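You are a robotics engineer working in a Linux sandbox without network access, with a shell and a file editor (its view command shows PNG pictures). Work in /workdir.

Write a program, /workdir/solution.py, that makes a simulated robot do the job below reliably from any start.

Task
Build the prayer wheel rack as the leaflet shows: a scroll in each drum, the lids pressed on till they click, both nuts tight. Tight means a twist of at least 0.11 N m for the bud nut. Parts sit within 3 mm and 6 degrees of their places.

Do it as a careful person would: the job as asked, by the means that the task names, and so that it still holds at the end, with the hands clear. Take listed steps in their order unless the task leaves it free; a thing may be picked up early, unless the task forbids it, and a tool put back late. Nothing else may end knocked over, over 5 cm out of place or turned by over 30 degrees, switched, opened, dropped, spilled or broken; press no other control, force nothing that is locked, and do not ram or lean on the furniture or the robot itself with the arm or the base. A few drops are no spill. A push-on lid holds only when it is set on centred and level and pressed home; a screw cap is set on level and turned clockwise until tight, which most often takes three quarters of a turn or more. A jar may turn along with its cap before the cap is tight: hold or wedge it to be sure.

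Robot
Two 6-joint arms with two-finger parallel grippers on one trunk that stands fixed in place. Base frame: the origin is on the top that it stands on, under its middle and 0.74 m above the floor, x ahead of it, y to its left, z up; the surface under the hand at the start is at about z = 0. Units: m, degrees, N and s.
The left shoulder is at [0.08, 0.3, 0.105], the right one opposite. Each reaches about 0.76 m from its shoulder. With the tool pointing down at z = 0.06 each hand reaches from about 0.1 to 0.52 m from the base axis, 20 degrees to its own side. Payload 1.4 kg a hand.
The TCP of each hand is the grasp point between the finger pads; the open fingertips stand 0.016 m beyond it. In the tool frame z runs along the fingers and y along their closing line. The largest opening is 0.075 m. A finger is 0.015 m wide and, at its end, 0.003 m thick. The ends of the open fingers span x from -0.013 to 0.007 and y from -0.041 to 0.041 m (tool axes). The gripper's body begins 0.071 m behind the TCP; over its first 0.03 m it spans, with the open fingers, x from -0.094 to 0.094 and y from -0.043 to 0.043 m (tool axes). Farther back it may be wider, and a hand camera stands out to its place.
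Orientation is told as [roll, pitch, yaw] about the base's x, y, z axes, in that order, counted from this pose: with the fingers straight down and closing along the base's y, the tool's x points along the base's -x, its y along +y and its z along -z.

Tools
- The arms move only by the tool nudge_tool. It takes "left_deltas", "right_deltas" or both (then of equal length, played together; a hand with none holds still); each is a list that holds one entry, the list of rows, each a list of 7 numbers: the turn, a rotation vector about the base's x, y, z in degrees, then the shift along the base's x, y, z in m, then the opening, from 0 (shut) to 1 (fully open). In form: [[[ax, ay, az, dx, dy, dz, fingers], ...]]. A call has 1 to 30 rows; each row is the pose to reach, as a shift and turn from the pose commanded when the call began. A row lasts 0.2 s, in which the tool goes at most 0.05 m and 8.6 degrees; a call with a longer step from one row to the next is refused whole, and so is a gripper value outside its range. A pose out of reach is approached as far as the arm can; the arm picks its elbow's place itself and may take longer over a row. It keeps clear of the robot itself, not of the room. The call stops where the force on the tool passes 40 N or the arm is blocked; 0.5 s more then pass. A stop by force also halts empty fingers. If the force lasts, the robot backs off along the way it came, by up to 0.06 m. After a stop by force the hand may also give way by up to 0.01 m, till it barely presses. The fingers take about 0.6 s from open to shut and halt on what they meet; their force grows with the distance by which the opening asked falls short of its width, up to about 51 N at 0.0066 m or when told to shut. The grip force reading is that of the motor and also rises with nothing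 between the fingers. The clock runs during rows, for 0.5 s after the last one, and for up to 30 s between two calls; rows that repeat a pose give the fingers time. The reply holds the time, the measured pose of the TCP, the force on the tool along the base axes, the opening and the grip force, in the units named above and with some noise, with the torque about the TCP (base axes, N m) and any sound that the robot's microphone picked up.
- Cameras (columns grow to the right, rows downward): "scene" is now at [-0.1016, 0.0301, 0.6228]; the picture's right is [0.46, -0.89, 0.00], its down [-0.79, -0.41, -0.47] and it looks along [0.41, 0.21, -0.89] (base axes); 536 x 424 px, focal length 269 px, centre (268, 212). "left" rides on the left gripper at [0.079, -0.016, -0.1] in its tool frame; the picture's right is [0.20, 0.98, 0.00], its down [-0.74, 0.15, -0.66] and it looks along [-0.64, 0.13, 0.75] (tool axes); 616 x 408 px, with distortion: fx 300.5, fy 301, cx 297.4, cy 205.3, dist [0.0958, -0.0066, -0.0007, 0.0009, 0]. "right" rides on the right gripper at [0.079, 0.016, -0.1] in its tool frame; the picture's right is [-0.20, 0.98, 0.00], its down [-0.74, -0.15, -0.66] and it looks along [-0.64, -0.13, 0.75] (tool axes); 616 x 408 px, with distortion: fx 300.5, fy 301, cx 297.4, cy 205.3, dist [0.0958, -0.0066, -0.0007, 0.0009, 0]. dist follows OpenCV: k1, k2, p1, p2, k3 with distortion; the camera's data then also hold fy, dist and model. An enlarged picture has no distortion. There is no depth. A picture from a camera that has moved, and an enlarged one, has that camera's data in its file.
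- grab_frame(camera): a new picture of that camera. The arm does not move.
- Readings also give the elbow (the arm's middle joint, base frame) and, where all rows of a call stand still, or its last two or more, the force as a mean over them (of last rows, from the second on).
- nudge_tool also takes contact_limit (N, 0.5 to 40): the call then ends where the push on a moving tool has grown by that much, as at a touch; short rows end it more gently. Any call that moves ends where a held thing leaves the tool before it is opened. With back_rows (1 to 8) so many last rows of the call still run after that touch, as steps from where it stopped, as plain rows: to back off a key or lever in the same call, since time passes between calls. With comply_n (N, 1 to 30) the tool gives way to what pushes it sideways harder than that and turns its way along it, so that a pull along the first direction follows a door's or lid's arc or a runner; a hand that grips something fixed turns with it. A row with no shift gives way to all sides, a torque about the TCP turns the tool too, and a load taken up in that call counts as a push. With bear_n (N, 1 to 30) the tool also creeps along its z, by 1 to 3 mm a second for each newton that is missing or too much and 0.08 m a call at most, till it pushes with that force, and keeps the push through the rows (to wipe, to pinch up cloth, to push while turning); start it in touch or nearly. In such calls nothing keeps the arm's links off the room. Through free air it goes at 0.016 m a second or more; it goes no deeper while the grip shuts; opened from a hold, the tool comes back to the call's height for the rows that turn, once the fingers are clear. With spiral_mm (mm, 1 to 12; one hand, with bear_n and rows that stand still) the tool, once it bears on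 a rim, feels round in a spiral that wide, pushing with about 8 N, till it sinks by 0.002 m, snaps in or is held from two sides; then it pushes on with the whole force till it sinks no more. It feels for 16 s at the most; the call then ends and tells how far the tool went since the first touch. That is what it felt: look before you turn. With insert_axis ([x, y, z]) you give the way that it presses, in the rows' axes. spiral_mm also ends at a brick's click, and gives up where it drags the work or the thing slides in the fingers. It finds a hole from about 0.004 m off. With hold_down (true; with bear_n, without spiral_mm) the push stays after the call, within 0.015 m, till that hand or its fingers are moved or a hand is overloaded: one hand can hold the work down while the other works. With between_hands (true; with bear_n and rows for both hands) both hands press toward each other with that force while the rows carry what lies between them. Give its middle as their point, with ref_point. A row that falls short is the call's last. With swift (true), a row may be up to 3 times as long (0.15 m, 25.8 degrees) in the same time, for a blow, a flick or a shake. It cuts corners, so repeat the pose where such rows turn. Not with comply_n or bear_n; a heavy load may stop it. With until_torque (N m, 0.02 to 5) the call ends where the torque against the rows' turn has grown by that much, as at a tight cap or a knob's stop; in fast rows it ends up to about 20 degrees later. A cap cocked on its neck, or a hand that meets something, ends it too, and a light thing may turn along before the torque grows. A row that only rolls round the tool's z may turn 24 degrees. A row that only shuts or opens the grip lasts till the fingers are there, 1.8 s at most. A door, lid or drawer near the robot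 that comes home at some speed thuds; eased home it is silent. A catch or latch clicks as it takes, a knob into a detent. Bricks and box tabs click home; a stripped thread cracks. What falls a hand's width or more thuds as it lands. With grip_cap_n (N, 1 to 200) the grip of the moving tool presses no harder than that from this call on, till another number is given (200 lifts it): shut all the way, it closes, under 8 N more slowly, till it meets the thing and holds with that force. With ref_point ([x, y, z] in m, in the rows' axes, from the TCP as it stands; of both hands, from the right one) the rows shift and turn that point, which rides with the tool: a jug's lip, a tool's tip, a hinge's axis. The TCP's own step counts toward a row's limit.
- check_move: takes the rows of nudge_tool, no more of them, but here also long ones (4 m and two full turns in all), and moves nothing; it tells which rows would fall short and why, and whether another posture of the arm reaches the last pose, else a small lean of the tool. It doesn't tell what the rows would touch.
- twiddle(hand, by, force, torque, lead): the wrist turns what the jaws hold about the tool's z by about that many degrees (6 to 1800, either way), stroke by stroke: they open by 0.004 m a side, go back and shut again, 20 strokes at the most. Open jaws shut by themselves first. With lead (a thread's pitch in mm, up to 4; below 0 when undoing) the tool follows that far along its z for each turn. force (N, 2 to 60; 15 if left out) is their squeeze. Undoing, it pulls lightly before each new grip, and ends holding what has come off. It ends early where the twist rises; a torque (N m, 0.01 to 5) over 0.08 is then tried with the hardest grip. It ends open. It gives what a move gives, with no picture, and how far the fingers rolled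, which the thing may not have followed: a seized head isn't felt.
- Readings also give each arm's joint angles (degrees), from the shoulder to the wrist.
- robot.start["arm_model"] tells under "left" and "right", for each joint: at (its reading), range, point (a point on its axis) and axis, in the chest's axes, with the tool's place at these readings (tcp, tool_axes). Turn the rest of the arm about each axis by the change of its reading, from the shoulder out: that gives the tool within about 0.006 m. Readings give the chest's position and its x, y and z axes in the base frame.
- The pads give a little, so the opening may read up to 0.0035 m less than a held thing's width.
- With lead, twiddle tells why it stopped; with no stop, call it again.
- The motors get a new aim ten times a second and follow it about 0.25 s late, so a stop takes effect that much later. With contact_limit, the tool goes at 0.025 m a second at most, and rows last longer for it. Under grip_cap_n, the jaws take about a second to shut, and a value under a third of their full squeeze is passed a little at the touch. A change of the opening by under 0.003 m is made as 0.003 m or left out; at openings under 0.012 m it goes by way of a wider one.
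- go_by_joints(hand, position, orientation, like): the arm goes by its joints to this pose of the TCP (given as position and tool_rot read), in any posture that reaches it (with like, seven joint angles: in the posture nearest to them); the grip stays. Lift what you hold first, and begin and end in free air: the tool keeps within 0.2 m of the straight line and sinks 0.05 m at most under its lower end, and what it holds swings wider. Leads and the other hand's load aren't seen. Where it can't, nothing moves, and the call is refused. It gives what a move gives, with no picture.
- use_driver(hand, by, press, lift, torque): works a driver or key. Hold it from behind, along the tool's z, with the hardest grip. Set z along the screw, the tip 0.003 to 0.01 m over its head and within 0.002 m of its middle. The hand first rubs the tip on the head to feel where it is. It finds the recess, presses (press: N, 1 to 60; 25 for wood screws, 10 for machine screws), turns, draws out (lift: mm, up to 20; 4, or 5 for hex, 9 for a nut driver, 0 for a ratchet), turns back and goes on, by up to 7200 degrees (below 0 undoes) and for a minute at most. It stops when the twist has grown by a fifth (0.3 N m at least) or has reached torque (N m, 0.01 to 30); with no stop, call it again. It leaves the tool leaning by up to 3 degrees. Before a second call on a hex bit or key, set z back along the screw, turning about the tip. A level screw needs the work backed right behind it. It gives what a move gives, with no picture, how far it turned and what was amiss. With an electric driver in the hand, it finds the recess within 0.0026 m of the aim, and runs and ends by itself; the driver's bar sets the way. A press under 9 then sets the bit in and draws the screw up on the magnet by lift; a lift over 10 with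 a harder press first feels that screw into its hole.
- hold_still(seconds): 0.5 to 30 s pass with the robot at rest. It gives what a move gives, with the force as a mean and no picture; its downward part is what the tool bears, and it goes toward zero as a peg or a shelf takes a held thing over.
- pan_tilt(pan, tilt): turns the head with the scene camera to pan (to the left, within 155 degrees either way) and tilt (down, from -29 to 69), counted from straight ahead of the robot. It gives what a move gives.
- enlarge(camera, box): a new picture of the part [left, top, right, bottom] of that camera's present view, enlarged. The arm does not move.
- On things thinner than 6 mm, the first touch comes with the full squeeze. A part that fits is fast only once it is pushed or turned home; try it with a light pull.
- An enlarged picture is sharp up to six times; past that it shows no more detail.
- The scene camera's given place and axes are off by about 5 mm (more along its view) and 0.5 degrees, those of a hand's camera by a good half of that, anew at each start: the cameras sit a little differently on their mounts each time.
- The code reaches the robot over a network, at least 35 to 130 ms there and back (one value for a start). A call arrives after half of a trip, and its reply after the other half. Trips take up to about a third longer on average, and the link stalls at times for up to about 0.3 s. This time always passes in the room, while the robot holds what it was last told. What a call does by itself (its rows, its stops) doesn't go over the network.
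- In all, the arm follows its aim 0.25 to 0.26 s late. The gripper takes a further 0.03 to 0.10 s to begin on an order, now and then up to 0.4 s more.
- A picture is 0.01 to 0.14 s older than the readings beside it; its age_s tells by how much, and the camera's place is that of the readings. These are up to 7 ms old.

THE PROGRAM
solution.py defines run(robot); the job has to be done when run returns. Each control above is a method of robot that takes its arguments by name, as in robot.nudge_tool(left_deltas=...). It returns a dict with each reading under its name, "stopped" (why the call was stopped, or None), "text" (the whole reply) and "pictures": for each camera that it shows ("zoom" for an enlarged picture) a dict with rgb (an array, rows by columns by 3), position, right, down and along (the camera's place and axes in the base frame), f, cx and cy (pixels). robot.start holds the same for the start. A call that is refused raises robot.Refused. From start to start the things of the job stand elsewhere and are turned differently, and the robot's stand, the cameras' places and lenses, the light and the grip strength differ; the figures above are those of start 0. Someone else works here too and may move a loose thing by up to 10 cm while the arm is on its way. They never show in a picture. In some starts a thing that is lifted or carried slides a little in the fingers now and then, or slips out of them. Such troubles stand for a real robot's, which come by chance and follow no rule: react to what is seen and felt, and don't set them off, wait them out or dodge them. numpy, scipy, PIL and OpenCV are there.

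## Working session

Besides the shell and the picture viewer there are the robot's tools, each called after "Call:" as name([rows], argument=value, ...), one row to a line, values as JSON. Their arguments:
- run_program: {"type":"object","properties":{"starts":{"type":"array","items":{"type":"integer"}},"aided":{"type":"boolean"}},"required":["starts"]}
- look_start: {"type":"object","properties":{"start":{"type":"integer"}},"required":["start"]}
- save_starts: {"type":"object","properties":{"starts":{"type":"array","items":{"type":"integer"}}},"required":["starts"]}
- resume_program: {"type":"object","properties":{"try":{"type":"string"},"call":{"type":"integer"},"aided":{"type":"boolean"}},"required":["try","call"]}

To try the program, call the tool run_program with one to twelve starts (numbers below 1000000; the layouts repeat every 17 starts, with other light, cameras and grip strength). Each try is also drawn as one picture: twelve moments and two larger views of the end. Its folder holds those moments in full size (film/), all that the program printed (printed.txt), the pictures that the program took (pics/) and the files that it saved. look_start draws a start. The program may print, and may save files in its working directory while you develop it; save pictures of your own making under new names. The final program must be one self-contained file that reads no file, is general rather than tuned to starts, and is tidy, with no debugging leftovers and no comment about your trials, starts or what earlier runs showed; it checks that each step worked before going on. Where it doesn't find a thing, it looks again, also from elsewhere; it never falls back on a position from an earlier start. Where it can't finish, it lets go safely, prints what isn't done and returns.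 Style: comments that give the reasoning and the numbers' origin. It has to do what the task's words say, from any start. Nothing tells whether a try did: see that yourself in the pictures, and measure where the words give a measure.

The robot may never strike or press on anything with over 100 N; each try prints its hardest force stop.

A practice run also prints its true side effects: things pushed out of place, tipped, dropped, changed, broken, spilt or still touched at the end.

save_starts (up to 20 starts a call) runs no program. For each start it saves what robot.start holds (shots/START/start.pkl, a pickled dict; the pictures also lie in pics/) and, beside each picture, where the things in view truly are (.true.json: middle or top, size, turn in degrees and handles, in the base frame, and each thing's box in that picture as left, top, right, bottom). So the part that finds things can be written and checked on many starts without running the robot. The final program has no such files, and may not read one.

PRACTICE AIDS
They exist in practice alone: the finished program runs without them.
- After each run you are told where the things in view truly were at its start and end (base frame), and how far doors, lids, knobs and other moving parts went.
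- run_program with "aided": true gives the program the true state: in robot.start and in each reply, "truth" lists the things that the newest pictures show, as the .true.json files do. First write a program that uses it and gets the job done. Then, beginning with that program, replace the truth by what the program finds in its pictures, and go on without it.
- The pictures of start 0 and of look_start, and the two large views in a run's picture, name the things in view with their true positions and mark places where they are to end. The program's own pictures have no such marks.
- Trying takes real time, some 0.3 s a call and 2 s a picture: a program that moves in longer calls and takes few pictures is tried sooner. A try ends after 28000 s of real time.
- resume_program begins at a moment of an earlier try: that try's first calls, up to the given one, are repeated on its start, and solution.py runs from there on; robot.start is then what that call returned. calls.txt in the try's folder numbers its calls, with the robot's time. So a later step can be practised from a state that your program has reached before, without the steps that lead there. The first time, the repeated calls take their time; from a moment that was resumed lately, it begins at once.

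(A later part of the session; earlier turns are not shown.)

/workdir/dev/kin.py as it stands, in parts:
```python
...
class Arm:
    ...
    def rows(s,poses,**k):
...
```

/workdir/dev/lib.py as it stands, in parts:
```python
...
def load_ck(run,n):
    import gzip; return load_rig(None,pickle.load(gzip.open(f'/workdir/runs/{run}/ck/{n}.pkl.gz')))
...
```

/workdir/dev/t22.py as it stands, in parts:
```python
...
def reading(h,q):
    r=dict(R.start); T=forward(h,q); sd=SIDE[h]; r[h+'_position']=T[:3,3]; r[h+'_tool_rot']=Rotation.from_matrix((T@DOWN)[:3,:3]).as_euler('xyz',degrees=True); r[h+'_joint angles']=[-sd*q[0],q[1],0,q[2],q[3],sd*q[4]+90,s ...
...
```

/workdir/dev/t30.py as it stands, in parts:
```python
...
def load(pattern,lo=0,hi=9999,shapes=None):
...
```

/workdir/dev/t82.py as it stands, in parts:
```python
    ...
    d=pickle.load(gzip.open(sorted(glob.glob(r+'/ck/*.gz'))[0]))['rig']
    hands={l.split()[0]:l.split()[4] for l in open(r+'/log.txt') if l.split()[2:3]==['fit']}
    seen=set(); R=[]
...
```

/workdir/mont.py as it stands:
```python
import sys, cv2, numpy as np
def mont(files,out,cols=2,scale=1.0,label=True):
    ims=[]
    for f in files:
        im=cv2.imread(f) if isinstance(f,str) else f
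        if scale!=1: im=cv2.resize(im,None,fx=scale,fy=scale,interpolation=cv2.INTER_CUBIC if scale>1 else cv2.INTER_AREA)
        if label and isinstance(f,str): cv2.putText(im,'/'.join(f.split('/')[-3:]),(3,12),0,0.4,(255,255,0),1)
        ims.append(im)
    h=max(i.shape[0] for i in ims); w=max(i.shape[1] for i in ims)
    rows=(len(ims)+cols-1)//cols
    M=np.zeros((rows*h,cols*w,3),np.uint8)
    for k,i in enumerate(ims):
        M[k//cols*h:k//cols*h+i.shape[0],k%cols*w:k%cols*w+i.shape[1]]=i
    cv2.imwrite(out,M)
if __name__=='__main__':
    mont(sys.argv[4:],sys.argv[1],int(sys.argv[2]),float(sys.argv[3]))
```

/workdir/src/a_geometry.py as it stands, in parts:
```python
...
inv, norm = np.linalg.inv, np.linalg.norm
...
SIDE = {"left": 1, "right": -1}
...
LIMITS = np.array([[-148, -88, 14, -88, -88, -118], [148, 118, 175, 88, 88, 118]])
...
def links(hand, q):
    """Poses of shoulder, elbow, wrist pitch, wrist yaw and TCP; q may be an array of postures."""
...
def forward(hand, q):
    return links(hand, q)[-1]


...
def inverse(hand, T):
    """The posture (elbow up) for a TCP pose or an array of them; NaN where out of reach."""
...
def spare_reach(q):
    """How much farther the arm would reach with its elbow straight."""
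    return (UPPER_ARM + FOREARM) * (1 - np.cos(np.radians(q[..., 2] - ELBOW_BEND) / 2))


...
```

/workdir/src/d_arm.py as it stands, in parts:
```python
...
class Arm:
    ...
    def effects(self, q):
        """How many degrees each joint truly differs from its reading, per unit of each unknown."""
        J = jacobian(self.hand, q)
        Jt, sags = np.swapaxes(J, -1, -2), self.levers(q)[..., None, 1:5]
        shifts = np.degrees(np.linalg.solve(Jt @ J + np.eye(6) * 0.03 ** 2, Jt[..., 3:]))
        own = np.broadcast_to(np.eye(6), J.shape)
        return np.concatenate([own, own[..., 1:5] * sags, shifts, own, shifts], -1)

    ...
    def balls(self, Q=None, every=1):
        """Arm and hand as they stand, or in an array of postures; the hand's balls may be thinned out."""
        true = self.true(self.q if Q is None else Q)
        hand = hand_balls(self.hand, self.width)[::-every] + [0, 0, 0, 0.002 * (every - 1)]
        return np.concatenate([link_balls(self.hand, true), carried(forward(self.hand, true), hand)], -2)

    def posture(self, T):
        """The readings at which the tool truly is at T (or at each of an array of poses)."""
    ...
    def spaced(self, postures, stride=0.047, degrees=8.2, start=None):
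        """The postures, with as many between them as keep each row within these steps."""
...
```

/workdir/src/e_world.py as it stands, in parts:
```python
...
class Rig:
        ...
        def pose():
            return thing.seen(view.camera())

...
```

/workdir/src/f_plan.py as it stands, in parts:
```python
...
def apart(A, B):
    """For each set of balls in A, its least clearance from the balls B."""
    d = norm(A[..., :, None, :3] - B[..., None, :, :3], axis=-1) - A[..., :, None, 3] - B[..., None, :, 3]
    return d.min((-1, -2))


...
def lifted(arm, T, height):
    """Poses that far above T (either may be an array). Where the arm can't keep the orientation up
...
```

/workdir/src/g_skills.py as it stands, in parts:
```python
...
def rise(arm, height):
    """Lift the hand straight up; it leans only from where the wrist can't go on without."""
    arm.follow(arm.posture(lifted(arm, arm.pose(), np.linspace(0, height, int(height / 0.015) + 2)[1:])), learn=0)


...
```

```bash
cd /workdir && grep -H "SHORT" runs/0[23]*/log.txt | grep -v 036_start189 | sed 's/runs\///; s/\/log.txt//' | awk '{k=$1; if (c[k]++<3) print}' | sed 's/ hand would fall short//' | cut -c1-250 | tail -40
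```

```text
025_start121: 743  581.5 SHORT right 26 [-20.63  -6.54 104.01  83.93  19.61  93.27] right: row 25, 26 (row 25: joint 4, 6 at its end (1 is at the shoulder); short by 0.001 m and 161.0 degrees; another posture of the arm reaches the last pose)
025_start121: 757  598.4 SHORT right 27 [-20.68  -6.47 103.93  84.01  19.7   92.98] right: row 26, 27 (row 26: joint 4, 6 at its end (1 is at the shoulder); short by 0.002 m and 161.0 degrees; another posture of the arm reaches the last pose)
025_start121: 771  615.9 SHORT right 27 [-20.57  -6.42 103.94  83.98  19.81  92.87] right: row 26, 27 (row 26: joint 4, 6 at its end (1 is at the shoulder); short by 0.002 m and 161.0 degrees; another posture of the arm reaches the last pose)
025_start121:1040  879.3 SHORT right 26 [37.42  5.81 91.68 81.23 21.05 87.97] right: row 25, 26 (row 25: joint 4, 6 at its end (1 is at the shoulder); short by 0.001 m and 162.0 degrees; another posture of the arm reaches the last pose)
025_start121:1054  896.6 SHORT right 27 [37.42  5.79 91.7  81.21 21.09 87.9 ] right: row 26, 27 (row 26: joint 4, 6 at its end (1 is at the shoulder); short by 0.001 m and 162.0 degrees; another posture of the arm reaches the last pose)
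025_start121:1068  914.4 SHORT right 26 [37.25  5.67 91.86 81.15 21.39 88.22] right: row 25, 26 (row 25: joint 4, 6 at its end (1 is at the shoulder); short by 0.001 m and 162.0 degrees; another posture of the arm reaches the last pose)
025_start121:1082  931.6 SHORT right 26 [37.24  5.59 91.98 81.05 21.58 88.2 ] right: row 25, 26 (row 25: joint 4, 6 at its end (1 is at the shoulder); short by 0.0 m and 162.0 degrees; another posture of the arm reaches the last pose)
025_start121:1096  949.1 SHORT right 27 [37.16  5.45 92.19 80.88 21.69 88.32] right: row 26, 27 (row 26: joint 4, 6 at its end (1 is at the shoulder); short by 0.001 m and 162.0 degrees; another posture of the arm reaches the last pose)
025_start121:1110  966.9 SHORT right 26 [37.05  5.43 92.39 80.75 21.87 88.39] right: row 25, 26 (row 25: joint 4, 6 at its end (1 is at the shoulder); short by 0.001 m and 162.0 degrees; another posture of the arm reaches the last pose)
025_start121:1124  984.6 SHORT right 26 [36.97  5.37 92.52 80.62 22.   88.59] right: row 25, 26 (row 25: joint 4, 6 at its end (1 is at the shoulder); short by 0.001 m and 162.0 degrees; another posture of the arm reaches the last pose)
025_start121:1138 1002.2 SHORT right 26 [36.91  5.32 92.71 80.49 22.19 88.54] right: row 25, 26 (row 25: joint 4, 6 at its end (1 is at the shoulder); short by 0.001 m and 162.0 degrees; another posture of the arm reaches the last pose)
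025_start121:1152 1019.9 SHORT right 26 [36.8   5.29 92.84 80.39 22.28 88.57] right: row 25, 26 (row 25: joint 4, 6 at its end (1 is at the shoulder); short by 0.001 m and 162.0 degrees; another posture of the arm reaches the last pose)
025_start121:1166 1037.6 SHORT right 26 [36.67  5.3  92.99 80.31 22.51 88.75] right: row 25, 26 (row 25: joint 4, 6 at its end (1 is at the shoulder); short by 0.001 m and 162.0 degrees; another posture of the arm reaches the last pose)
025_start121:1180 1055.3 SHORT right 27 [36.59  5.37 93.02 80.33 22.72 88.98] right: row 26, 27 (row 26: joint 4, 6 at its end (1 is at the shoulder); short by 0.002 m and 161.0 degrees; another posture of the arm reaches the last pose)
025_start121:1194 1072.8 SHORT right 26 [36.58  5.37 93.17 80.22 22.76 88.93] right: row 25, 26 (row 25: joint 4, 6 at its end (1 is at the shoulder); short by 0.002 m and 161.0 degrees; another posture of the arm reaches the last pose)
025_start123: 242  221.8 SHORT left 30 [-93.12  26.89  63.32  71.83  28.01  52.85] left: row 27, 28, 29, 30 (row 27: the arm would meet the other arm; short by 0.012 m and 2.0 degrees; another posture of the arm reaches the last pose)
025_start123: 243  221.8 SHORT left 30 [-93.12  26.89  63.32  71.83  28.01  52.85] left: row 27, 28, 29, 30 (row 27: the arm would meet the other arm; short by 0.012 m and 2.0 degrees; another posture of the arm reaches the last pose)
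025_start123: 244  221.8 SHORT left 30 [-93.12  26.89  63.32  71.83  28.01  52.85] left: row 27, 28, 29, 30 (row 27: the arm would meet the other arm; short by 0.012 m and 2.0 degrees; another posture of the arm reaches the last pose)
025_start124: 248  212.6 SHORT left 22 [ 55.65 -14.71  93.55  80.03   0.67  -5.34] left: row 20 (row 20: joint 4, 6 at its end (1 is at the shoulder); short by 0.009 m and 238.0 degrees; another posture of the arm reaches the last pose)
025_start124: 249  212.6 SHORT left 21 [ 55.65 -16.36  99.38  75.84   0.67  -5.34] left: row 20 (row 20: joint 6 at its end (1 is at the shoulder); short by 0.009 m and 238.0 degrees; another posture of the arm reaches the last pose)
025_start124: 250  212.6 SHORT left 22 [ 55.65 -16.36  99.38  75.84   0.67  -5.34] left: row 20 (row 20: joint 6 at its end (1 is at the shoulder); short by 0.009 m and 238.0 degrees; another posture of the arm reaches the last pose)
025_start127:  66   60.1 SHORT right 24 [-56.41 -15.15  98.27  75.61  -0.75   4.51] right: row 23 (row 23: joint 6 at its end (1 is at the shoulder); short by 0.008 m and 235.0 degrees; another posture of the arm reaches the last pose)
025_start127:  67   60.1 SHORT right 25 [-56.4  -15.26  98.25  75.58  -0.8    4.5 ] right: row 24 (row 24: joint 6 at its end (1 is at the shoulder); short by 0.008 m and 235.0 degrees; another posture of the arm reaches the last pose)
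025_start127:  68   60.1 SHORT right 25 [-56.41 -13.48  92.35  79.85  -0.75   4.51] right: row 23 (row 23: joint 6 at its end (1 is at the shoulder); short by 0.008 m and 235.0 degrees; another posture of the arm reaches the last pose)
025_start128:  92   49.3 SHORT left 23 [ 50.18 -15.06  98.83  75.99   1.76  -8.01] left: row 21 (row 21: joint 6 at its end (1 is at the shoulder); short by 0.011 m and 240.0 degrees; another posture of the arm reaches the last pose)
025_start128:  93   49.3 SHORT left 24 [ 50.12 -15.26  98.68  76.03   1.88  -7.95] left: row 22 (row 22: joint 6 at its end (1 is at the shoulder); short by 0.012 m and 240.0 degrees; another posture of the arm reaches the last pose)
025_start128:  94   49.3 SHORT left 24 [ 50.18 -13.5   93.23  80.03   1.76  -8.01] left: row 21 (row 21: joint 6 at its end (1 is at the shoulder); short by 0.012 m and 240.0 degrees; another posture of the arm reaches the last pose)
031_start185: 455  398.8 SHORT right 9 [ 98.62  37.25  58.71  69.24 -14.18 -38.91] right: row 3, 4, 5, 6, 7, 8, 9 (row 3: the arm would meet the other arm; short by 0.012 m and 0.0 degrees; no clear posture reaches the last pose from here; it does wi
031_start185: 457  399.9 SHORT right 7 [ 98.2   37.46  58.28  68.26 -13.5  -38.4 ] right: row 1, 2, 3, 4, 5, 6, 7 (row 1: the arm would meet the other arm; short by 0.009 m and 1.0 degrees; no clear posture reaches the last pose from here; it does wi
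031_start185: 458  399.9 SHORT right 7 [ 98.2   37.46  58.28  68.26 -13.5  -38.4 ] right: row 1, 2, 3, 4, 5, 6, 7 (row 1: the arm would meet the other arm; short by 0.009 m and 1.0 degrees; no clear posture reaches the last pose from here; it does wi
```

```bash
cd /workdir && cat dev/lib.py | head -40; cat dev/x_res.py; cat > dev/t90.py <<'E'
exec(open('/workdir/dev/lib.py').read())
rig=load_ck('036_start189',902)
L,R=rig.arms
print(L.q,L.command,R.q,L.lag,L.adrift)
for q in (L.q,L.command,[-58.7,46.09,35.39,66.37,-21.17,-23.82],[-59.07,46.42,30.25,67.82,-20.4,-23.17],[-59.2,46.6,30.21,72.32,-18.67,-21.75],[-56.37,49.35,26.96,74.73,-24.38,-22.72]):
    q=np.array(q); T=forward('left',q); print(T[:3,3],norm(T[:3,3]-[0.08,0.3,0.105]),spare_reach(q),[norm(l[:3,3]-links('left',q)[0][:3,3]) for l in links('left',q)[2:]], apart(L.balls(q),R.balls()))
E
OMP_NUM_THREADS=1 python dev/t90.py
```

```text
import glob,os,sys,pickle,json,time
sys.path[:0]=['/workdir','/workdir/dev']
for _f in sorted(glob.glob('/workdir/src/*.py')): exec(compile(open(_f).read(),_f,'exec'))
exec(open('/workdir/dev/hooks.py').read())
from mont import mont
from scipy.spatial import cKDTree
np.set_printoptions(linewidth=220,precision=3,suppress=True)
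def adjoint(T):
    R,t=T[:3,:3],T[:3,3]; A=np.zeros((6,6)); A[:3,:3]=A[3:,3:]=R; A[3:,:3]=np.cross(t,R.T).T; return A
def camcov(T,rot,mm):
    A=adjoint(inv(T)); return A@spread(rot,mm)@A.T
def draw(view,shapes,T,others=(),k=2,im=None,col=(0,255,0),gamma=1):
    if im is None: im=cv2.resize((255*(cv2.cvtColor(view.picture['rgb'],cv2.COLOR_RGB2BGR)/255.)**gamma).astype(np.uint8),None,fx=k,fy=k,interpolation=cv2.INTER_CUBIC)
    P,M,C=outline(shapes,T,others); uv,n,g,ok=in_pixels(view,T,P,M)
    for p in uv[ok]: cv2.circle(im,tuple(int(x) for x in np.round(((p+.5)*k-.5)*8)),7,col,-1,cv2.LINE_AA,3)
    return im
def refine(make,dims,free,obs,iters=6,minshare=0.35,prior=0.05):
    """obs: list of [view,T,cov,T0,others]"""
    dims=dict(dims)
    for it in range(iters):
        A=np.eye(len(free))*prior; b=np.zeros(len(free)); shares=[]; rs=[]; sw=[]
        for o in obs:
            v,T,cov,T0,others=o[:5]; S=make(**dims)
            T,c,sh,n=fit(v,S,T,T0,cov,others); F=fit.last; o[1]=T; shares.append(sh)
            if sh<minshare: continue
            P0,M0,_=outline(S,T,others); D=[]; g=norm(F['J'][:,3:6],axis=1); sw.append(F['swell'])
            for k in free:
                d=dict(dims); d[k]+=0.01; P1,M1,_=outline(make(**d),T,others)
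                j=cKDTree(np.c_[P1,M1*0.003]).query(np.c_[F['P'],F['M']*0.003])[1]
                D.append(np.clip(((P1[j]-F['P'])*F['M']).sum(1)/0.01,-0.002,0.002)*g)
            D=np.array(D).T; w=F['w']/(2*F['sigma'])**2; J=F['J']; W=np.pad(inv(cov),(0,1))+np.diag([0]*6+[0.3**-2]); H=J.T@(J*w[:,None])+W; B=J.T@(D*w[:,None])
            A+=D.T@(D*w[:,None])-B.T@np.linalg.solve(H,B); b+=D.T@(w*F['res'])-B.T@np.linalg.solve(H,J.T@(w*F['res'])-W@np.r_[gap(T0,T),F['swell']]); rs.append(np.sqrt((w*F['res']**2).sum()/w.sum()))
        x=np.linalg.solve(A,b)
        for k,dx in zip(free,x): dims[k]+=float(np.clip(dx,-1.5,1.5))
        if it in(0,iters-1): print(it,'share %.2f/%.2f rms %.3f swell %.2f+-%.2f'%(np.median(shares),min(shares),np.median(rs),np.mean(sw),np.std(sw)),{k:round(dims[k],2) for k in free})
    print('sd',np.round(np.sqrt(np.diag(inv(A))),2))
    return dims
def read_pose(r,h):
    T=shift(*r[h+'_position']); T[:3,:3]=Rotation.from_euler('xyz',r[h+'_tool_rot'],degrees=True).as_matrix(); return T@DOWN
import functools
def run(robot):
    rig=resume(robot,'RUN/ck/CALL.pkl.gz')
    build(rig)
    stow(rig); log('FINISHED',rig.done)
[-59.2  51.1  25.3  72.1 -20.  -23.3] [-58.703  44.462  40.957  62.402 -21.167 -23.825] [-59.8 -16.8  99.   75.8  -0.8   0.2] [[ 0.196  0.571 -0.452 -0.019  0.214  0.549]
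 [ 0.07   0.303 -0.122  0.502 -0.212 -0.567]] False
[ 0.301 -0.183  0.164] 0.534593050916456 0.002615537495169398 [np.float64(0.5136258232477747), np.float64(0.516672321685995), np.float64(0.5233449418893354)] 0.1708077619429598
[ 0.301 -0.18   0.152] 0.5308249869718996 0.014471339977469536 [np.float64(0.5017762779131698), np.float64(0.5071063707724467), np.float64(0.5196102227547269)] 0.1713993318226831
[ 0.301 -0.18   0.163] 0.5310572233854757 0.009169371892689383 [np.float64(0.5070754293969377), np.float64(0.5109180387863004), np.float64(0.5198639322155666)] 0.17185537720991648
[ 0.302 -0.185  0.186] 0.539018958811717 0.005335905608011559 [np.float64(0.5109068778218956), np.float64(0.5162201004559884), np.float64(0.5278403662982792)] 0.1720833900675061
[ 0.295 -0.169  0.177] 0.520659841457001 0.005310094675267296 [np.float64(0.5109326752202933), np.float64(0.5104934995367987), np.float64(0.5094908683702756)] 0.17052793904550592
[ 0.304 -0.163  0.17 ] 0.5189481705124692 0.0034212434864513393 [np.float64(0.5128205378290376), np.float64(0.5113980985497452), np.float64(0.5081700964200108)] 0.19085944650707223
```

```bash
cd /workdir && cat > dev/t90.py <<'E'
exec(open('/workdir/dev/lib.py').read())
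ft,cmds=pickle.load(open('/workdir/runs/036_start189/ft.pkl','rb'))
for f in ft:
    if f[0]>=890 and f[1]=='left': print(f[0],f[2],f[4],f[5])
for n in (881,893,898,902):
    rig=load_ck('036_start189',n)
    L,R=rig.arms
    print(n,L.q,L.command,forward('left',L.q)[:3,3],L.reading[:3,3],L.told[:3,3],L.pose()[:3,3])
E
OMP_NUM_THREADS=1 python dev/t90.py; grep -n "^ 90[0-2]" runs/036_start189/log.txt | grep -i text | cut -c1-600; grep -h "can't take that pose" runs/0[23]*/log.txt | grep -v "  667.5" | cut -c1-220 | awk 'NR%8==1' | head -20
```

```text
892 [59.3, 41.1, 0.0, 46.8, 58.2, 69.9, -23.3] [4.7, -6.0, 1.5] [0.1, -0.04, -0.01]
895 [59.0, 40.3, 0.0, 52.7, 53.3, 69.6, -23.4] [5.3, -8.5, 2.4] [0.08, 0.02, 0.01]
898 [59.0, 40.0, 0.0, 55.5, 50.8, 69.5, -23.4] [4.7, -7.3, 2.0] [0.06, -0.02, 0.06]
899 [59.2, 40.2, 0.0, 55.4, 51.0, 69.6, -23.4] [0.1, -0.1, -0.2] [0.01, -0.01, 0.0]
902 [59.2, 51.1, 0.0, 25.3, 72.1, 70.0, -23.3] [-2.9, 3.4, -0.4] [-0.04, -0.05, 0.03]
881 [-59.3  41.4  45.4  59.9 -20.1 -23.7] [-59.635  39.779  46.469  57.866 -20.586 -23.09 ] [ 0.297 -0.178  0.157] [ 0.296 -0.178  0.157] [ 0.294 -0.183  0.169] [ 0.289 -0.191  0.158]
893 [-59.3  41.1  46.8  58.2 -20.1 -23.3] [-59.453  39.372  47.494  56.51  -21.013 -23.107] [ 0.298 -0.18   0.154] [ 0.298 -0.18   0.154] [ 0.295 -0.184  0.169] [ 0.29  -0.193  0.156]
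898 [-59.   40.   55.5  50.8 -20.5 -23.4] [-58.701  38.208  55.9    49.485 -21.168 -23.831] [ 0.3   -0.181  0.125] [ 0.3   -0.181  0.124] [ 0.303 -0.183  0.141] [ 0.29  -0.194  0.125]
902 [-59.2  51.1  25.3  72.1 -20.  -23.3] [-58.703  44.462  40.957  62.402 -21.167 -23.825] [ 0.301 -0.183  0.164] [ 0.301 -0.183  0.164] [ 0.301 -0.18   0.152] [ 0.294 -0.198  0.168]
 901  665.6 SHORT left 5 [-58.7   46.09  35.39  66.37 -21.17 -23.82] left hand would fall short: row 4, 5 (row 4: the arm can't take that pose from this posture; short by 0.005 m and 0.0 degrees; no clear posture reaches
```

```bash
cd /workdir && cat > dev/t90.py <<'E'
exec(open('/workdir/dev/lib.py').read())
rig=load_ck('036_start189',898)
L,R=rig.arms
kind=L.load.kind; L.load=None
L.q=np.array([-59.2,40.2,55.4,51.0,-20.4,-23.4]); L.here=L.effects(L.q)
def send(commands,**o):
    c=L.spaced(np.clip(commands, LIMITS[0] + 0.3, LIMITS[1] - 0.3))
    print(c); print(np.array(L.rows(c))[0]); print(spare_reach(c)); raise SystemExit
L.send=send
h=max(kind.tip - kind.seat, kind.height) - kind.low + 0.025
print(h, L.posture(lifted(L, L.pose(), np.linspace(0, h, int(h / 0.015) + 2)[1:])))
rise(L,h)
E
OMP_NUM_THREADS=1 python dev/t90.py; python - <<'E'
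import pickle,glob
d=pickle.load(open(sorted(glob.glob('/workdir/shots/*/start.pkl'))[0],'rb'))
for j in d['arm_model']['left'].items() if isinstance(d['arm_model']['left'],dict) else []: print(j)
E
```

```text
0.0466 [[-59.2    40.776  51.764  54.06  -20.4   -23.399]
 [-59.2    41.614  47.65   57.336 -20.4   -23.398]
 [-59.201  42.786  42.914  60.9   -20.399 -23.395]
 [-59.203  44.393  37.346  64.858 -20.398 -23.391]]
[[-58.701  42.408  49.847  55.533 -21.168 -23.83 ]
 [-58.702  43.248  45.746  58.809 -21.168 -23.828]
 [-58.702  44.422  41.029  62.373 -21.167 -23.826]
 [-58.704  46.032  35.487  66.331 -21.166 -23.822]
 [-58.704  46.032  35.487  66.331 -21.166 -23.822]]
[[ 3.584  2.18   0.001 -0.001  0.002 -0.012  0.   ]
 [ 3.598  2.188  0.002 -0.002  0.003 -0.     0.   ]
 [ 3.615  2.2    0.003 -0.002  0.003  0.011  0.   ]
 [ 3.638  2.215  0.005 -0.002  0.004  0.022  0.   ]
 [ 3.638  2.215  0.005 -0.002  0.004  0.022  0.   ]]
[0.025 0.02  0.015 0.009 0.009]
('at', [0.67, 25.37, 0.0, 72.74, 82.43, 89.3, 1.09])
('range', [[-148.0, 173.0], [-88.0, 118.0], [0.0, 0.0], [2.0, 175.0], [-88.0, 88.0], [2.0, 178.0], [-118.0, 118.0]])
('point', [[0.06, 0.3, -0.0409], [0.08, 0.2997, 0.0], [0.08, 0.2997, 0.0], [0.1931, 0.2984, 0.2386], [0.4441, 0.2955, 0.2634], [0.4829, 0.2951, 0.1891], [0.4431, 0.2951, 0.1541]])
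('axis', [[0.0, 0.0, -1.0], [0.0117, 0.9999, 0.0], [0.0, 0.0, 0.0], [0.0117, 0.9999, 0.0], [0.0117, 0.9999, 0.0], [0.9999, -0.0117, -0.0094], [0.0095, 0.012, 0.9999]])
('slides', [False, False, False, False, False, False, False])
('tcp', [0.3978, 0.2932, 0.0236])
('tool_axes', [[-0.9999, -0.0073, 0.0096], [-0.0074, 0.9999, -0.012], [-0.0095, -0.012, -0.9999]])
```

```bash
cd /workdir && cat > dev/t90.py <<'E'
exec(open('/workdir/dev/lib.py').read())
for run in sorted(glob.glob('/workdir/runs/036*')):
    ft,cmds=pickle.load(open(run+'/ft.pkl','rb'))
    for h in SIDE:
        F=[f for f in ft if f[1]==h]
        for a,b,c in zip(F,F[1:],F[2:]):
            if a[6] and not b[6]: print(run[-3:],h[0],b[0],np.round(norm(a[4]),1),np.round(norm(b[4]),1),np.round(norm(a[5]),2),np.round(norm(b[5]),2),end=' | ')
    print()
T=forward('left',[-59.2,40.2,55.4,51.0,-20.4,-23.4]); T[:3,:3]=Rotation.from_rotvec([3.615,2.2,0],degrees=True).as_matrix()@T[:3,:3]; T[:3,3]+=[-0.002,0.003,0.011]; print(inverse('left',T))
E
OMP_NUM_THREADS=1 python dev/t90.py; sed -n 897,903p runs/036_start189/calls.txt; for r in runs/036*; do grep -A3 SEATED $r/log.txt | grep follow | cut -c1-90 | awk '{print}' | head -20; done | head -60
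```

```text
187 l 172 1.8 3.9 0.12 0.08 | 187 l 218 1.8 2.0 0.1 0.12 | 187 l 260 1.9 2.6 0.07 0.07 | 187 l 302 2.2 2.6 0.1 0.14 | 187 l 348 3.3 1.9 0.12 0.11 | 187 l 390 1.0 2.1 0.13 0.11 | 187 l 432 3.0 4.3 0.09 0.12 | 187 l 478 4.7 2.2 0.09 0.08 | 187 l 524 3.6 3.6 0.06 0.09 | 187 l 582 2.4 0.6 0.09 0.09 | 187 l 638 2.6 1.0 0.09 0.1 | 187 l 688 2.1 1.3 0.1 0.07 | 187 l 724 4.3 4.2 0.07 0.12 | 187 l 775 3.5 3.1 0.19 0.1 | 187 l 1038 4.3 1.9 0.24 0.04 | 
189 l 899 8.9 0.2 0.09 0.01 | 189 r 121 3.5 2.2 0.09 0.1 | 189 r 163 2.4 3.0 0.12 0.09 | 189 r 209 2.7 3.3 0.13 0.09 | 189 r 255 2.3 2.2 0.07 0.1 | 189 r 301 1.9 1.4 0.07 0.06 | 189 r 343 2.4 2.3 0.1 0.08 | 189 r 397 4.2 2.9 0.1 0.09 | 189 r 443 4.0 2.2 0.08 0.1 | 189 r 489 3.6 3.0 0.11 0.07 | 189 r 535 2.9 2.1 0.18 0.09 | 189 r 593 4.8 3.5 0.11 0.08 | 189 r 641 4.4 2.0 0.2 0.05 | 189 r 809 3.9 5.4 0.06 0.14 | 
192 l 216 2.8 2.3 0.09 0.02 | 192 l 266 2.4 1.8 0.12 0.09 | 192 l 306 2.5 2.4 0.09 0.07 | 192 l 352 2.2 2.1 0.06 0.06 | 192 l 394 2.4 3.3 0.13 0.12 | 192 l 444 1.9 1.6 0.14 0.08 | 192 l 490 3.1 4.8 0.09 0.1 | 192 l 556 4.0 4.0 0.1 0.08 | 192 l 598 4.4 2.4 0.11 0.09 | 192 l 644 2.2 0.9 0.07 0.11 | 192 l 690 2.4 1.6 0.16 0.05 | 192 l 746 4.8 2.0 0.1 0.04 | 192 l 786 4.4 3.8 0.09 0.09 | 192 l 1179 4.5 2.9 0.31 0.13 | 192 r 892 4.4 4.3 0.25 0.11 | 
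196 l 138 2.3 2.1 0.09 0.08 | 196 l 176 1.3 1.2 0.09 0.05 | 196 l 225 1.6 2.2 0.08 0.12 | 196 l 346 1.6 2.4 0.09 0.08 | 196 l 388 3.3 0.5 0.1 0.03 | 196 l 426 1.9 2.1 0.08 0.1 | 196 l 472 3.1 2.5 0.08 0.09 | 196 l 534 2.0 2.9 0.11 0.1 | 196 l 644 2.7 1.9 0.12 0.08 | 196 l 754 4.9 0.3 0.18 0.03 | 196 l 814 4.4 0.7 0.07 0.02 | 196 l 865 6.5 0.8 0.04 0.03 | 196 l 1164 4.7 1.3 0.17 0.02 | 196 r 585 7.4 5.8 0.09 0.12 | 196 r 699 2.6 3.5 0.09 0.02 | 
198 l 199 2.7 2.4 0.05 0.1 | 198 l 253 2.2 1.9 0.13 0.08 | 198 l 347 1.0 1.8 0.11 0.09 | 198 l 393 3.5 0.9 0.11 0.02 | 198 l 483 2.2 2.6 0.11 0.11 | 198 l 541 2.5 2.6 0.09 0.08 | 198 l 645 5.2 0.2 0.16 0.05 | 198 l 771 5.2 4.7 0.03 0.09 | 198 l 1092 3.2 4.1 0.13 0.12 | 198 r 150 2.2 1.8 0.09 0.1 | 198 r 302 1.1 2.4 0.07 0.11 | 198 r 434 2.5 1.8 0.09 0.06 | 198 r 594 6.3 0.8 0.14 0.02 | 198 r 698 2.5 4.2 0.08 0.07 | 198 r 825 5.4 3.6 0.22 0.08 | 
203 r 125 1.6 3.2 0.13 0.14 | 203 r 179 1.6 1.7 0.09 0.07 | 203 r 225 2.2 2.2 0.06 0.06 | 203 r 279 2.3 2.5 0.11 0.08 | 203 r 321 2.1 1.9 0.09 0.08 | 203 r 450 2.6 2.1 0.13 0.07 | 203 r 492 2.2 2.6 0.13 0.08 | 203 r 534 7.1 3.8 0.08 0.06 | 203 r 572 5.0 4.2 0.1 0.08 | 203 r 624 1.5 1.5 0.09 0.05 | 203 r 674 5.2 0.8 0.1 0.04 | 203 r 738 7.1 0.8 0.17 0.05 | 203 r 785 5.7 0.4 0.74 0.02 | 203 r 839 8.1 6.8 0.11 0.1 | 203 r 1057 3.8 1.7 0.26 0.09 | 203 r 1382 6.9 5.8 0.23 0.11 | 
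[-59.209  46.507  40.382  63.932 -20.429 -23.37 ]
897 662.5 s check_move
898 663.5 s nudge_tool
899 665.6 s nudge_tool
900 665.6 s grab_frame
901 666.2 s check_move
902 667.5 s nudge_tool
903 668.4 s check_move
 176  139.7 follow left miss [-0.1  -0.13  0.16 -0.23 -0.1   0.1 ] mm [ 0.3621 -0.772  -0.
 222  177.6 follow left miss [-0.1   0.01 -0.02 -0.6  -0.   -0.  ] mm [ 2.39 -0.94  0.77] 
 264  208.8 follow left miss [-0.   -0.29  0.21 -0.44  0.1  -0.1 ] mm [0.625  0.5961 0.502
 306  244.4 follow left miss [ 0.1  -0.27  0.42 -0.65 -0.1  -0.2 ] mm [ 0.9443  0.3278 -0.
 352  280.5 follow left miss [-0.   -0.22 -0.23 -0.25  0.    0.  ] mm [1.65 0.39 2.27] way
 394  318.0 follow left miss [-0.   -0.36  0.13 -0.27 -0.1   0.  ] mm [ 0.31 -0.32  1.08] 
 436  353.1 follow left miss [-0.   -0.06  0.11 -0.34  0.    0.  ] mm [0.9758 0.0415 0.069
 482  389.0 follow left miss [-0.1   0.13  0.15 -0.38 -0.    0.1 ] mm [ 1.02 -0.76 -1.08] 
 528  426.5 follow left miss [-0.3  -0.03  0.41 -0.49  0.    0.1 ] mm [ 0.95 -1.14 -1.56] 
 586  468.3 follow left miss [-0.1  -0.22 -0.24 -0.25  0.    0.  ] mm [ 1.7  -0.31  2.17] 
 642  510.0 follow left miss [ 0.   -0.02 -0.29  0.01 -0.   -0.  ] mm [ 0.95 -0.2   1.52] 
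 692  546.5 follow left miss [-0.    0.02 -0.14 -0.38  0.    0.1 ] mm [2.01 0.67 0.87] way
 727  580.4 follow left miss [ 0.02 -0.34  0.32 -0.02  0.11 -0.2 ] mm [-1.59  0.03 -0.25] 
 779  616.8 follow left miss [-0.1  -0.29  0.32 -0.63  0.1  -0.2 ] mm [1.05 0.55 0.29] way
1042  916.7 follow left miss [ 0.   -0.19  0.49 -0.51  0.4   0.4 ] mm [ 0.6   0.69 -1.3 ] 
 125  105.5 follow right miss [-0.5  -0.09 -0.4  -0.11  0.1   0.4 ] mm [ 2.22 -1.54  2.56]
 167  140.9 follow right miss [-0.48  0.03  0.17 -0.41  0.29  0.29] mm [ 0.99 -1.3  -0.33]
 213  172.2 follow right miss [-0.4   0.25  0.18 -0.44  0.2   0.3 ] mm [ 2.18 -0.57 -1.47]
 259  204.9 follow right miss [-0.4   0.11  0.24 -0.46  0.1   0.5 ] mm [ 1.58 -1.33 -1.29]
 305  241.6 follow right miss [-0.1  -0.26  0.42 -0.56  0.1   0.1 ] mm [ 0.6948  0.1331 -0
 347  273.7 follow right miss [ 0.01 -0.39  0.43 -0.44 -0.1  -0.01] mm [-0.0014 -0.272  -0
 401  311.9 follow right miss [ 0.2  -0.14  0.13 -0.49 -0.   -0.1 ] mm [1.11 1.3  0.33] wa
 447  343.1 follow right miss [-0.1  -0.43  0.71 -0.59 -0.    0.2 ] mm [-0.35 -0.53 -1.64]
 493  373.2 follow right miss [-0.2  -0.25  0.62 -0.67  0.    0.1 ] mm [ 0.88 -0.65 -1.59]
 539  407.3 follow right miss [-0.1  -0.36  0.41 -0.56  0.    0.2 ] mm [ 0.7719 -0.2424 -0
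 597  445.1 follow right miss [-0.1  -0.03  0.2  -0.87 -0.1   0.2 ] mm [ 3.05 -0.01 -0.07]
 645  480.4 follow right miss [-0.1  -0.35  0.24 -0.8   0.1   0.1 ] mm [ 2.14 -0.3   0.77]
 902  667.5 follow left miss [  0.     6.65 -11.95   7.2    0.4    0.09] mm [ 2.79 -2.54 -
 220  152.4 follow left miss [ 0.4  -0.09 -0.39  0.07 -0.1  -0.3 ] mm [0.77 1.68 2.18] way
 270  191.5 follow left miss [ 0.2   0.09 -0.72  0.13 -0.2  -0.1 ] mm [ 2.07 -0.53  3.44] 
 310  225.5 follow left miss [ 0.21  0.04 -0.28 -0.25 -0.   -0.21] mm [ 2.06 -0.15  1.19] 
 356  258.6 follow left miss [-0.2   0.14 -0.67  0.13 -0.   -0.  ] mm [ 1.8  -1.15  2.65] 
 398  290.5 follow left miss [-0.    0.02 -0.58 -0.24 -0.1  -0.1 ] mm [ 2.83 -1.23  3.34] 
 448  323.7 follow left miss [ 0.   -0.11  0.2  -0.29  0.2  -0.  ] mm [ 0.3789  0.5686 -0.
 494  357.4 follow left miss [ 0.4  -0.22  0.03 -0.61 -0.2  -0.3 ] mm [2.61 0.44 1.57] way
 560  399.2 follow left miss [-0.2   0.3  -0.38 -0.22 -0.   -0.  ] mm [ 2.32 -1.11  1.27] 
 602  429.9 follow left miss [-0.   -0.55  0.2   0.05 -0.1   0.1 ] mm [-1.28 -0.51  0.83] 
 648  460.0 follow left miss [ 0.   -0.38  0.09 -0.32 -0.1  -0.  ] mm [ 0.72 -0.19  1.11] 
 694  489.7 follow left miss [-0.    0.13 -0.1  -0.23  0.   -0.2 ] mm [ 1.42 -0.46  0.06] 
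 750  526.3 follow left miss [ 0.1   0.29 -0.55 -0.04  0.    0.  ] mm [2.45 0.06 1.65] way
 789  554.1 follow left miss [-0.18 -0.57  1.08 -0.77 -0.08  0.09] mm [-1.25 -0.76 -2.53] 
 896  618.3 follow right miss [-0.1  -0.95  0.92 -0.89  0.    0.1 ] mm [ 0.41 -1.24  3.7 ]
1183  901.2 follow left miss [ 0.   -0.06 -0.01  0.06  0.1   0.1 ] mm [-0.3374  0.2736  0.
 142  104.1 follow left miss [ 0.1  0.1  0.1 -0.2  0.  -0.1] mm [ 0.7865  0.2439 -0.8225] 
 179  134.7 follow left miss [ 0.2   0.08  0.02 -0.2  -0.   -0.3 ] mm [ 1.24  0.36 -0.38] 
 229  175.0 follow left miss [ 0.    0.24 -0.48  0.24 -0.   -0.1 ] mm [ 1.11 -0.21  1.13] 
 350  271.2 follow left miss [ 0.1   0.23 -0.14 -0.19  0.1  -0.1 ] mm [ 1.7   0.38 -0.22] 
 392  304.1 follow left miss [ 0.3  -0.03 -0.   -0.37  0.1  -0.1 ] mm [2.24 0.93 0.46] way
 430  332.9 follow left miss [ 0.2  -0.14  0.21 -0.47 -0.1  -0.2 ] mm [ 1.2  -0.16 -0.17] 
 476  366.8 follow left miss [ 0.1  -0.12 -0.02 -0.37 -0.1  -0.1 ] mm [ 1.48 -0.44  0.97] 
 538  407.4 follow left miss [ 0.1   0.14  0.02 -0.16 -0.   -0.1 ] mm [ 0.8412  0.4211 -0.
 589  451.6 follow right miss [-0.1  -0.65  0.54 -0.68  0.2   0.  ] mm [0.31 0.06 3.2 ] wa
 648  496.9 follow left miss [ 0.   -0.3   0.45 -0.55  0.1  -0.1 ] mm [ 0.4975  0.2165 -0.
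 703  542.2 follow right miss [-0.1  -0.17  0.35 -0.68  0.1   0.  ] mm [0.9725 0.9614 0.51
 758  581.9 follow left miss [-0.2   0.46  0.15 -0.21 -0.3  -0.  ] mm [-0.07 -1.87 -2.43] 
 817  628.1 follow left miss [-0.1  -0.41  0.82 -0.51 -0.   -0.  ] mm [-1.23  0.08 -1.6 ] 
 869  663.9 follow left miss [-0.1  -0.36  0.4  -0.45 -0.   -0.1 ] mm [-0.1292 -0.593   0.
1168  954.8 follow left miss [ 0.   -0.25  0.45 -0.31 -0.   -0.1 ] mm [-0.16  0.35 -1.04] 
 154  122.4 follow right miss [-0.2   0.04  0.1  -0.43  0.1  -0.  ] mm [ 1.76  0.5  -0.21]
 203  166.0 follow left miss [ 0.2  -0.3   0.15 -0.25 -0.1  -0.2 ] mm [1.39 0.53 1.81] way
```

```bash
cd /workdir && ./sg 036_start189 645 700 | grep -v "follow\|CHECKP" | cut -c1-200
```

```text
 645 480.4 PLAN rail [0.2016 -0.2369 0. ] right grasp 12 facing 0 lean 0 cost 2.14 None
 662 494.1 put_on rail 0 facing 0 drop 0.0 cost 1.14
 666 497.1 SETBACK the stand isn't where the move was planned 
 671 504.3 fit stand scene BAD share 0.42 n 251 maha 34.9 d [-0.15 0.13 -1.48 -10.49 16.56 0.24] sd [0.2545 0.4755 0.5671] f 655 swell -0.17
 683 510.8 put_on rail 0 facing 1 drop 0.0 cost 2.44
 696 521.2 ERR rail view 5.1 lat -0.1 up 2.1 dist 141 | z -1.9 true [291. -225. 146.]
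 699 523.1 threaded rail 0 0 [1.19 -0.47 -0.01 0.77 -0.95 -2.58]
 699 523.1 ERR rail view 5.5 lat -0.2 up 1.2 dist 141 | z -2.9 true [290. -226. 139.]
```

```bash
cd /workdir && awk '$1>=645 && $1<=700' runs/036_start189/log.txt | grep " fit " | cut -c1-170; ls runs/036_start189/fits | grep jpg | awk '$1>="0650" && $1<="0700"' | tr '\n' ' '; cat > dev/t91.py <<'E'
import cv2,numpy as np,sys
run=sys.argv[1]; ims=[cv2.resize(cv2.imread('/workdir/runs/%s/fits/%04d.jpg'%(run,int(n))),(924,612)) for n in sys.argv[2:]]
if len(ims)%2: ims.append(0*ims[0])
cv2.imwrite('/workdir/dev/o.png',np.vstack([np.hstack(ims[i:i+2]) for i in range(0,len(ims),2)]))
E
python dev/t91.py 036_start189 662 666 671 696
```

```text
 649  485.4 fit rail right OK share 0.79 n 122 maha 2.1 d [ 0.11 -0.48  0.06  2.01  1.51  0.06] sd [0.7377 0.1431 0.919 ] f 300 swell -0.31
 652  487.3 fit rail right OK share 0.79 n 120 maha 4.8 d [-0.24 -0.38  0.32  2.58  0.2  -0.49] sd [0.6514 0.1141 0.6283] f 300 swell -0.41
 655  488.9 fit rail right OK share 0.80 n 98 maha 0.7 d [-0.19 -0.07  0.02  0.64 -0.46 -0.46] sd [0.5714 0.0982 0.465 ] f 300 swell -0.28
 658  490.8 fit rail right OK share 0.76 n 98 maha 1.7 d [-0.08 -0.15  0.07  1.01  0.19 -0.41] sd [0.2607 0.0802 0.282 ] f 300 swell -0.22
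 662  494.1 fit rail right OK share 0.69 n 67 maha 0.9 d [ 0.07  0.01  0.45  0.27 -0.25  0.06] sd [0.3237 0.1071 0.3617] f 300 swell 0.13
 666  497.1 fit rail right OK share 0.70 n 66 maha 0.2 d [-0.04 -0.12  0.03  0.07 -0.05 -0.13] sd [0.2541 0.0975 0.2854] f 300 swell 0.07
 666  497.1 fit stand right OK share 0.57 n 33 maha 2.2 d [ 0.04  0.02 -0.95 -1.01 -0.4  -0.04] sd [2.57 0.42 2.07] f 300 swell -0.04
 666  497.1 fit stand right OK share 0.59 n 32 maha 1.7 d [ 0.03  0.16 -1.12 -5.29 -0.14 -0.93] sd [2.39 0.43 2.04] f 300 swell -0.03
 666  497.1 fit stand right OK share 0.77 n 36 maha 2.3 d [  0.08   0.01  -1.95   7.73 -26.52  -2.7 ] sd [40.01  0.63  1.91] f 300 swell -0.24
 671  504.3 fit stand scene BAD share 0.42 n 251 maha 34.9 d [ -0.15   0.13  -1.48 -10.49  16.56   0.24] sd [0.2545 0.4755 0.5671] f 655 swell -0.17
 671  504.3 fit stand scene OK share 0.68 n 248 maha 33.0 d [-0.48  0.37  1.84 -9.97 25.17  0.53] sd [0.1941 0.3861 0.4949] f 655 swell -0.30
 675  507.6 fit stand scene OK share 0.62 n 248 maha 3.8 d [-0.05  0.07  0.1   0.6   0.8   0.57] sd [0.2395 0.3273 0.4531] f 698 swell -0.37
 687  515.3 fit rail right OK share 0.73 n 66 maha 0.2 d [ 0.11 -0.02 -0.01  0.09 -0.02 -0.07] sd [0.2226 0.0996 0.2538] f 300 swell 0.09
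 687  515.3 fit stand right OK share 0.83 n 32 maha 0.6 d [ 0.09  0.03  0.34  0.29  1.22 -0.11] sd [2.91 0.4  2.2 ] f 300 swell 0.01
 690  517.3 fit rail right OK share 0.62 n 66 maha 0.1 d [ 0.08 -0.04  0.02 -0.04 -0.01 -0.05] sd [0.221  0.0941 0.2395] f 300 swell 0.08
 690  517.3 fit stand right OK share 0.82 n 34 maha 0.2 d [ 0.04  0.02  0.1   0.03  0.38 -0.04] sd [2.95 0.36 2.23] f 300 swell 0.00
 693  519.3 fit rail right OK share 0.67 n 66 maha 0.1 d [ 0.02 -0.02  0.01 -0.05  0.    0.03] sd [0.2167 0.0917 0.233 ] f 300 swell 0.07
 693  519.3 fit stand right OK share 0.81 n 34 maha 0.1 d [ 0.05  0.   -0.   -0.02  0.41 -0.07] sd [3.07 0.36 2.26] f 300 swell -0.02
 696  521.2 fit rail right OK share 0.63 n 67 maha 0.4 d [ 0.05  0.05 -0.02  0.14 -0.01 -0.06] sd [0.2199 0.0901 0.2304] f 300 swell 0.07
 696  521.2 fit stand right OK share 0.80 n 34 maha 0.2 d [-0.03  0.02  0.08 -0.06 -0.21  0.12] sd [3.2  0.36 2.28] f 300 swell 0.05
 699  523.1 fit rail right OK share 0.59 n 66 maha 1.5 d [ 0.14 -0.36 -0.04  0.06  0.06 -0.  ] sd [0.2262 0.0912 0.231 ] f 300 swell 0.13
 699  523.1 fit rail right OK share 0.66 n 66 maha 0.4 d [ 0.91 -0.56  0.01  0.47  0.1  -0.33] sd [0.3805 0.1365 0.4253] f 300 swell 0.17
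 699  523.1 fit rail right OK share 0.67 n 66 maha 0.1 d [ 1.11 -0.58  0.02  0.5   0.12 -0.37] sd [0.3916 0.1445 0.4388] f 300 swell 0.10
 699  523.1 fit stand right OK share 0.79 n 34 maha 0.2 d [-0.04 -0.01 -0.12 -0.02 -0.45  0.07] sd [3.32 0.4  2.28] f 300 swell -0.00
0652.jpg 0655.jpg 0658.jpg 0662.jpg 0666.jpg 0671.jpg 0675.jpg 0687.jpg 0690.jpg 0693.jpg 0696.jpg 0699.jpg 
```

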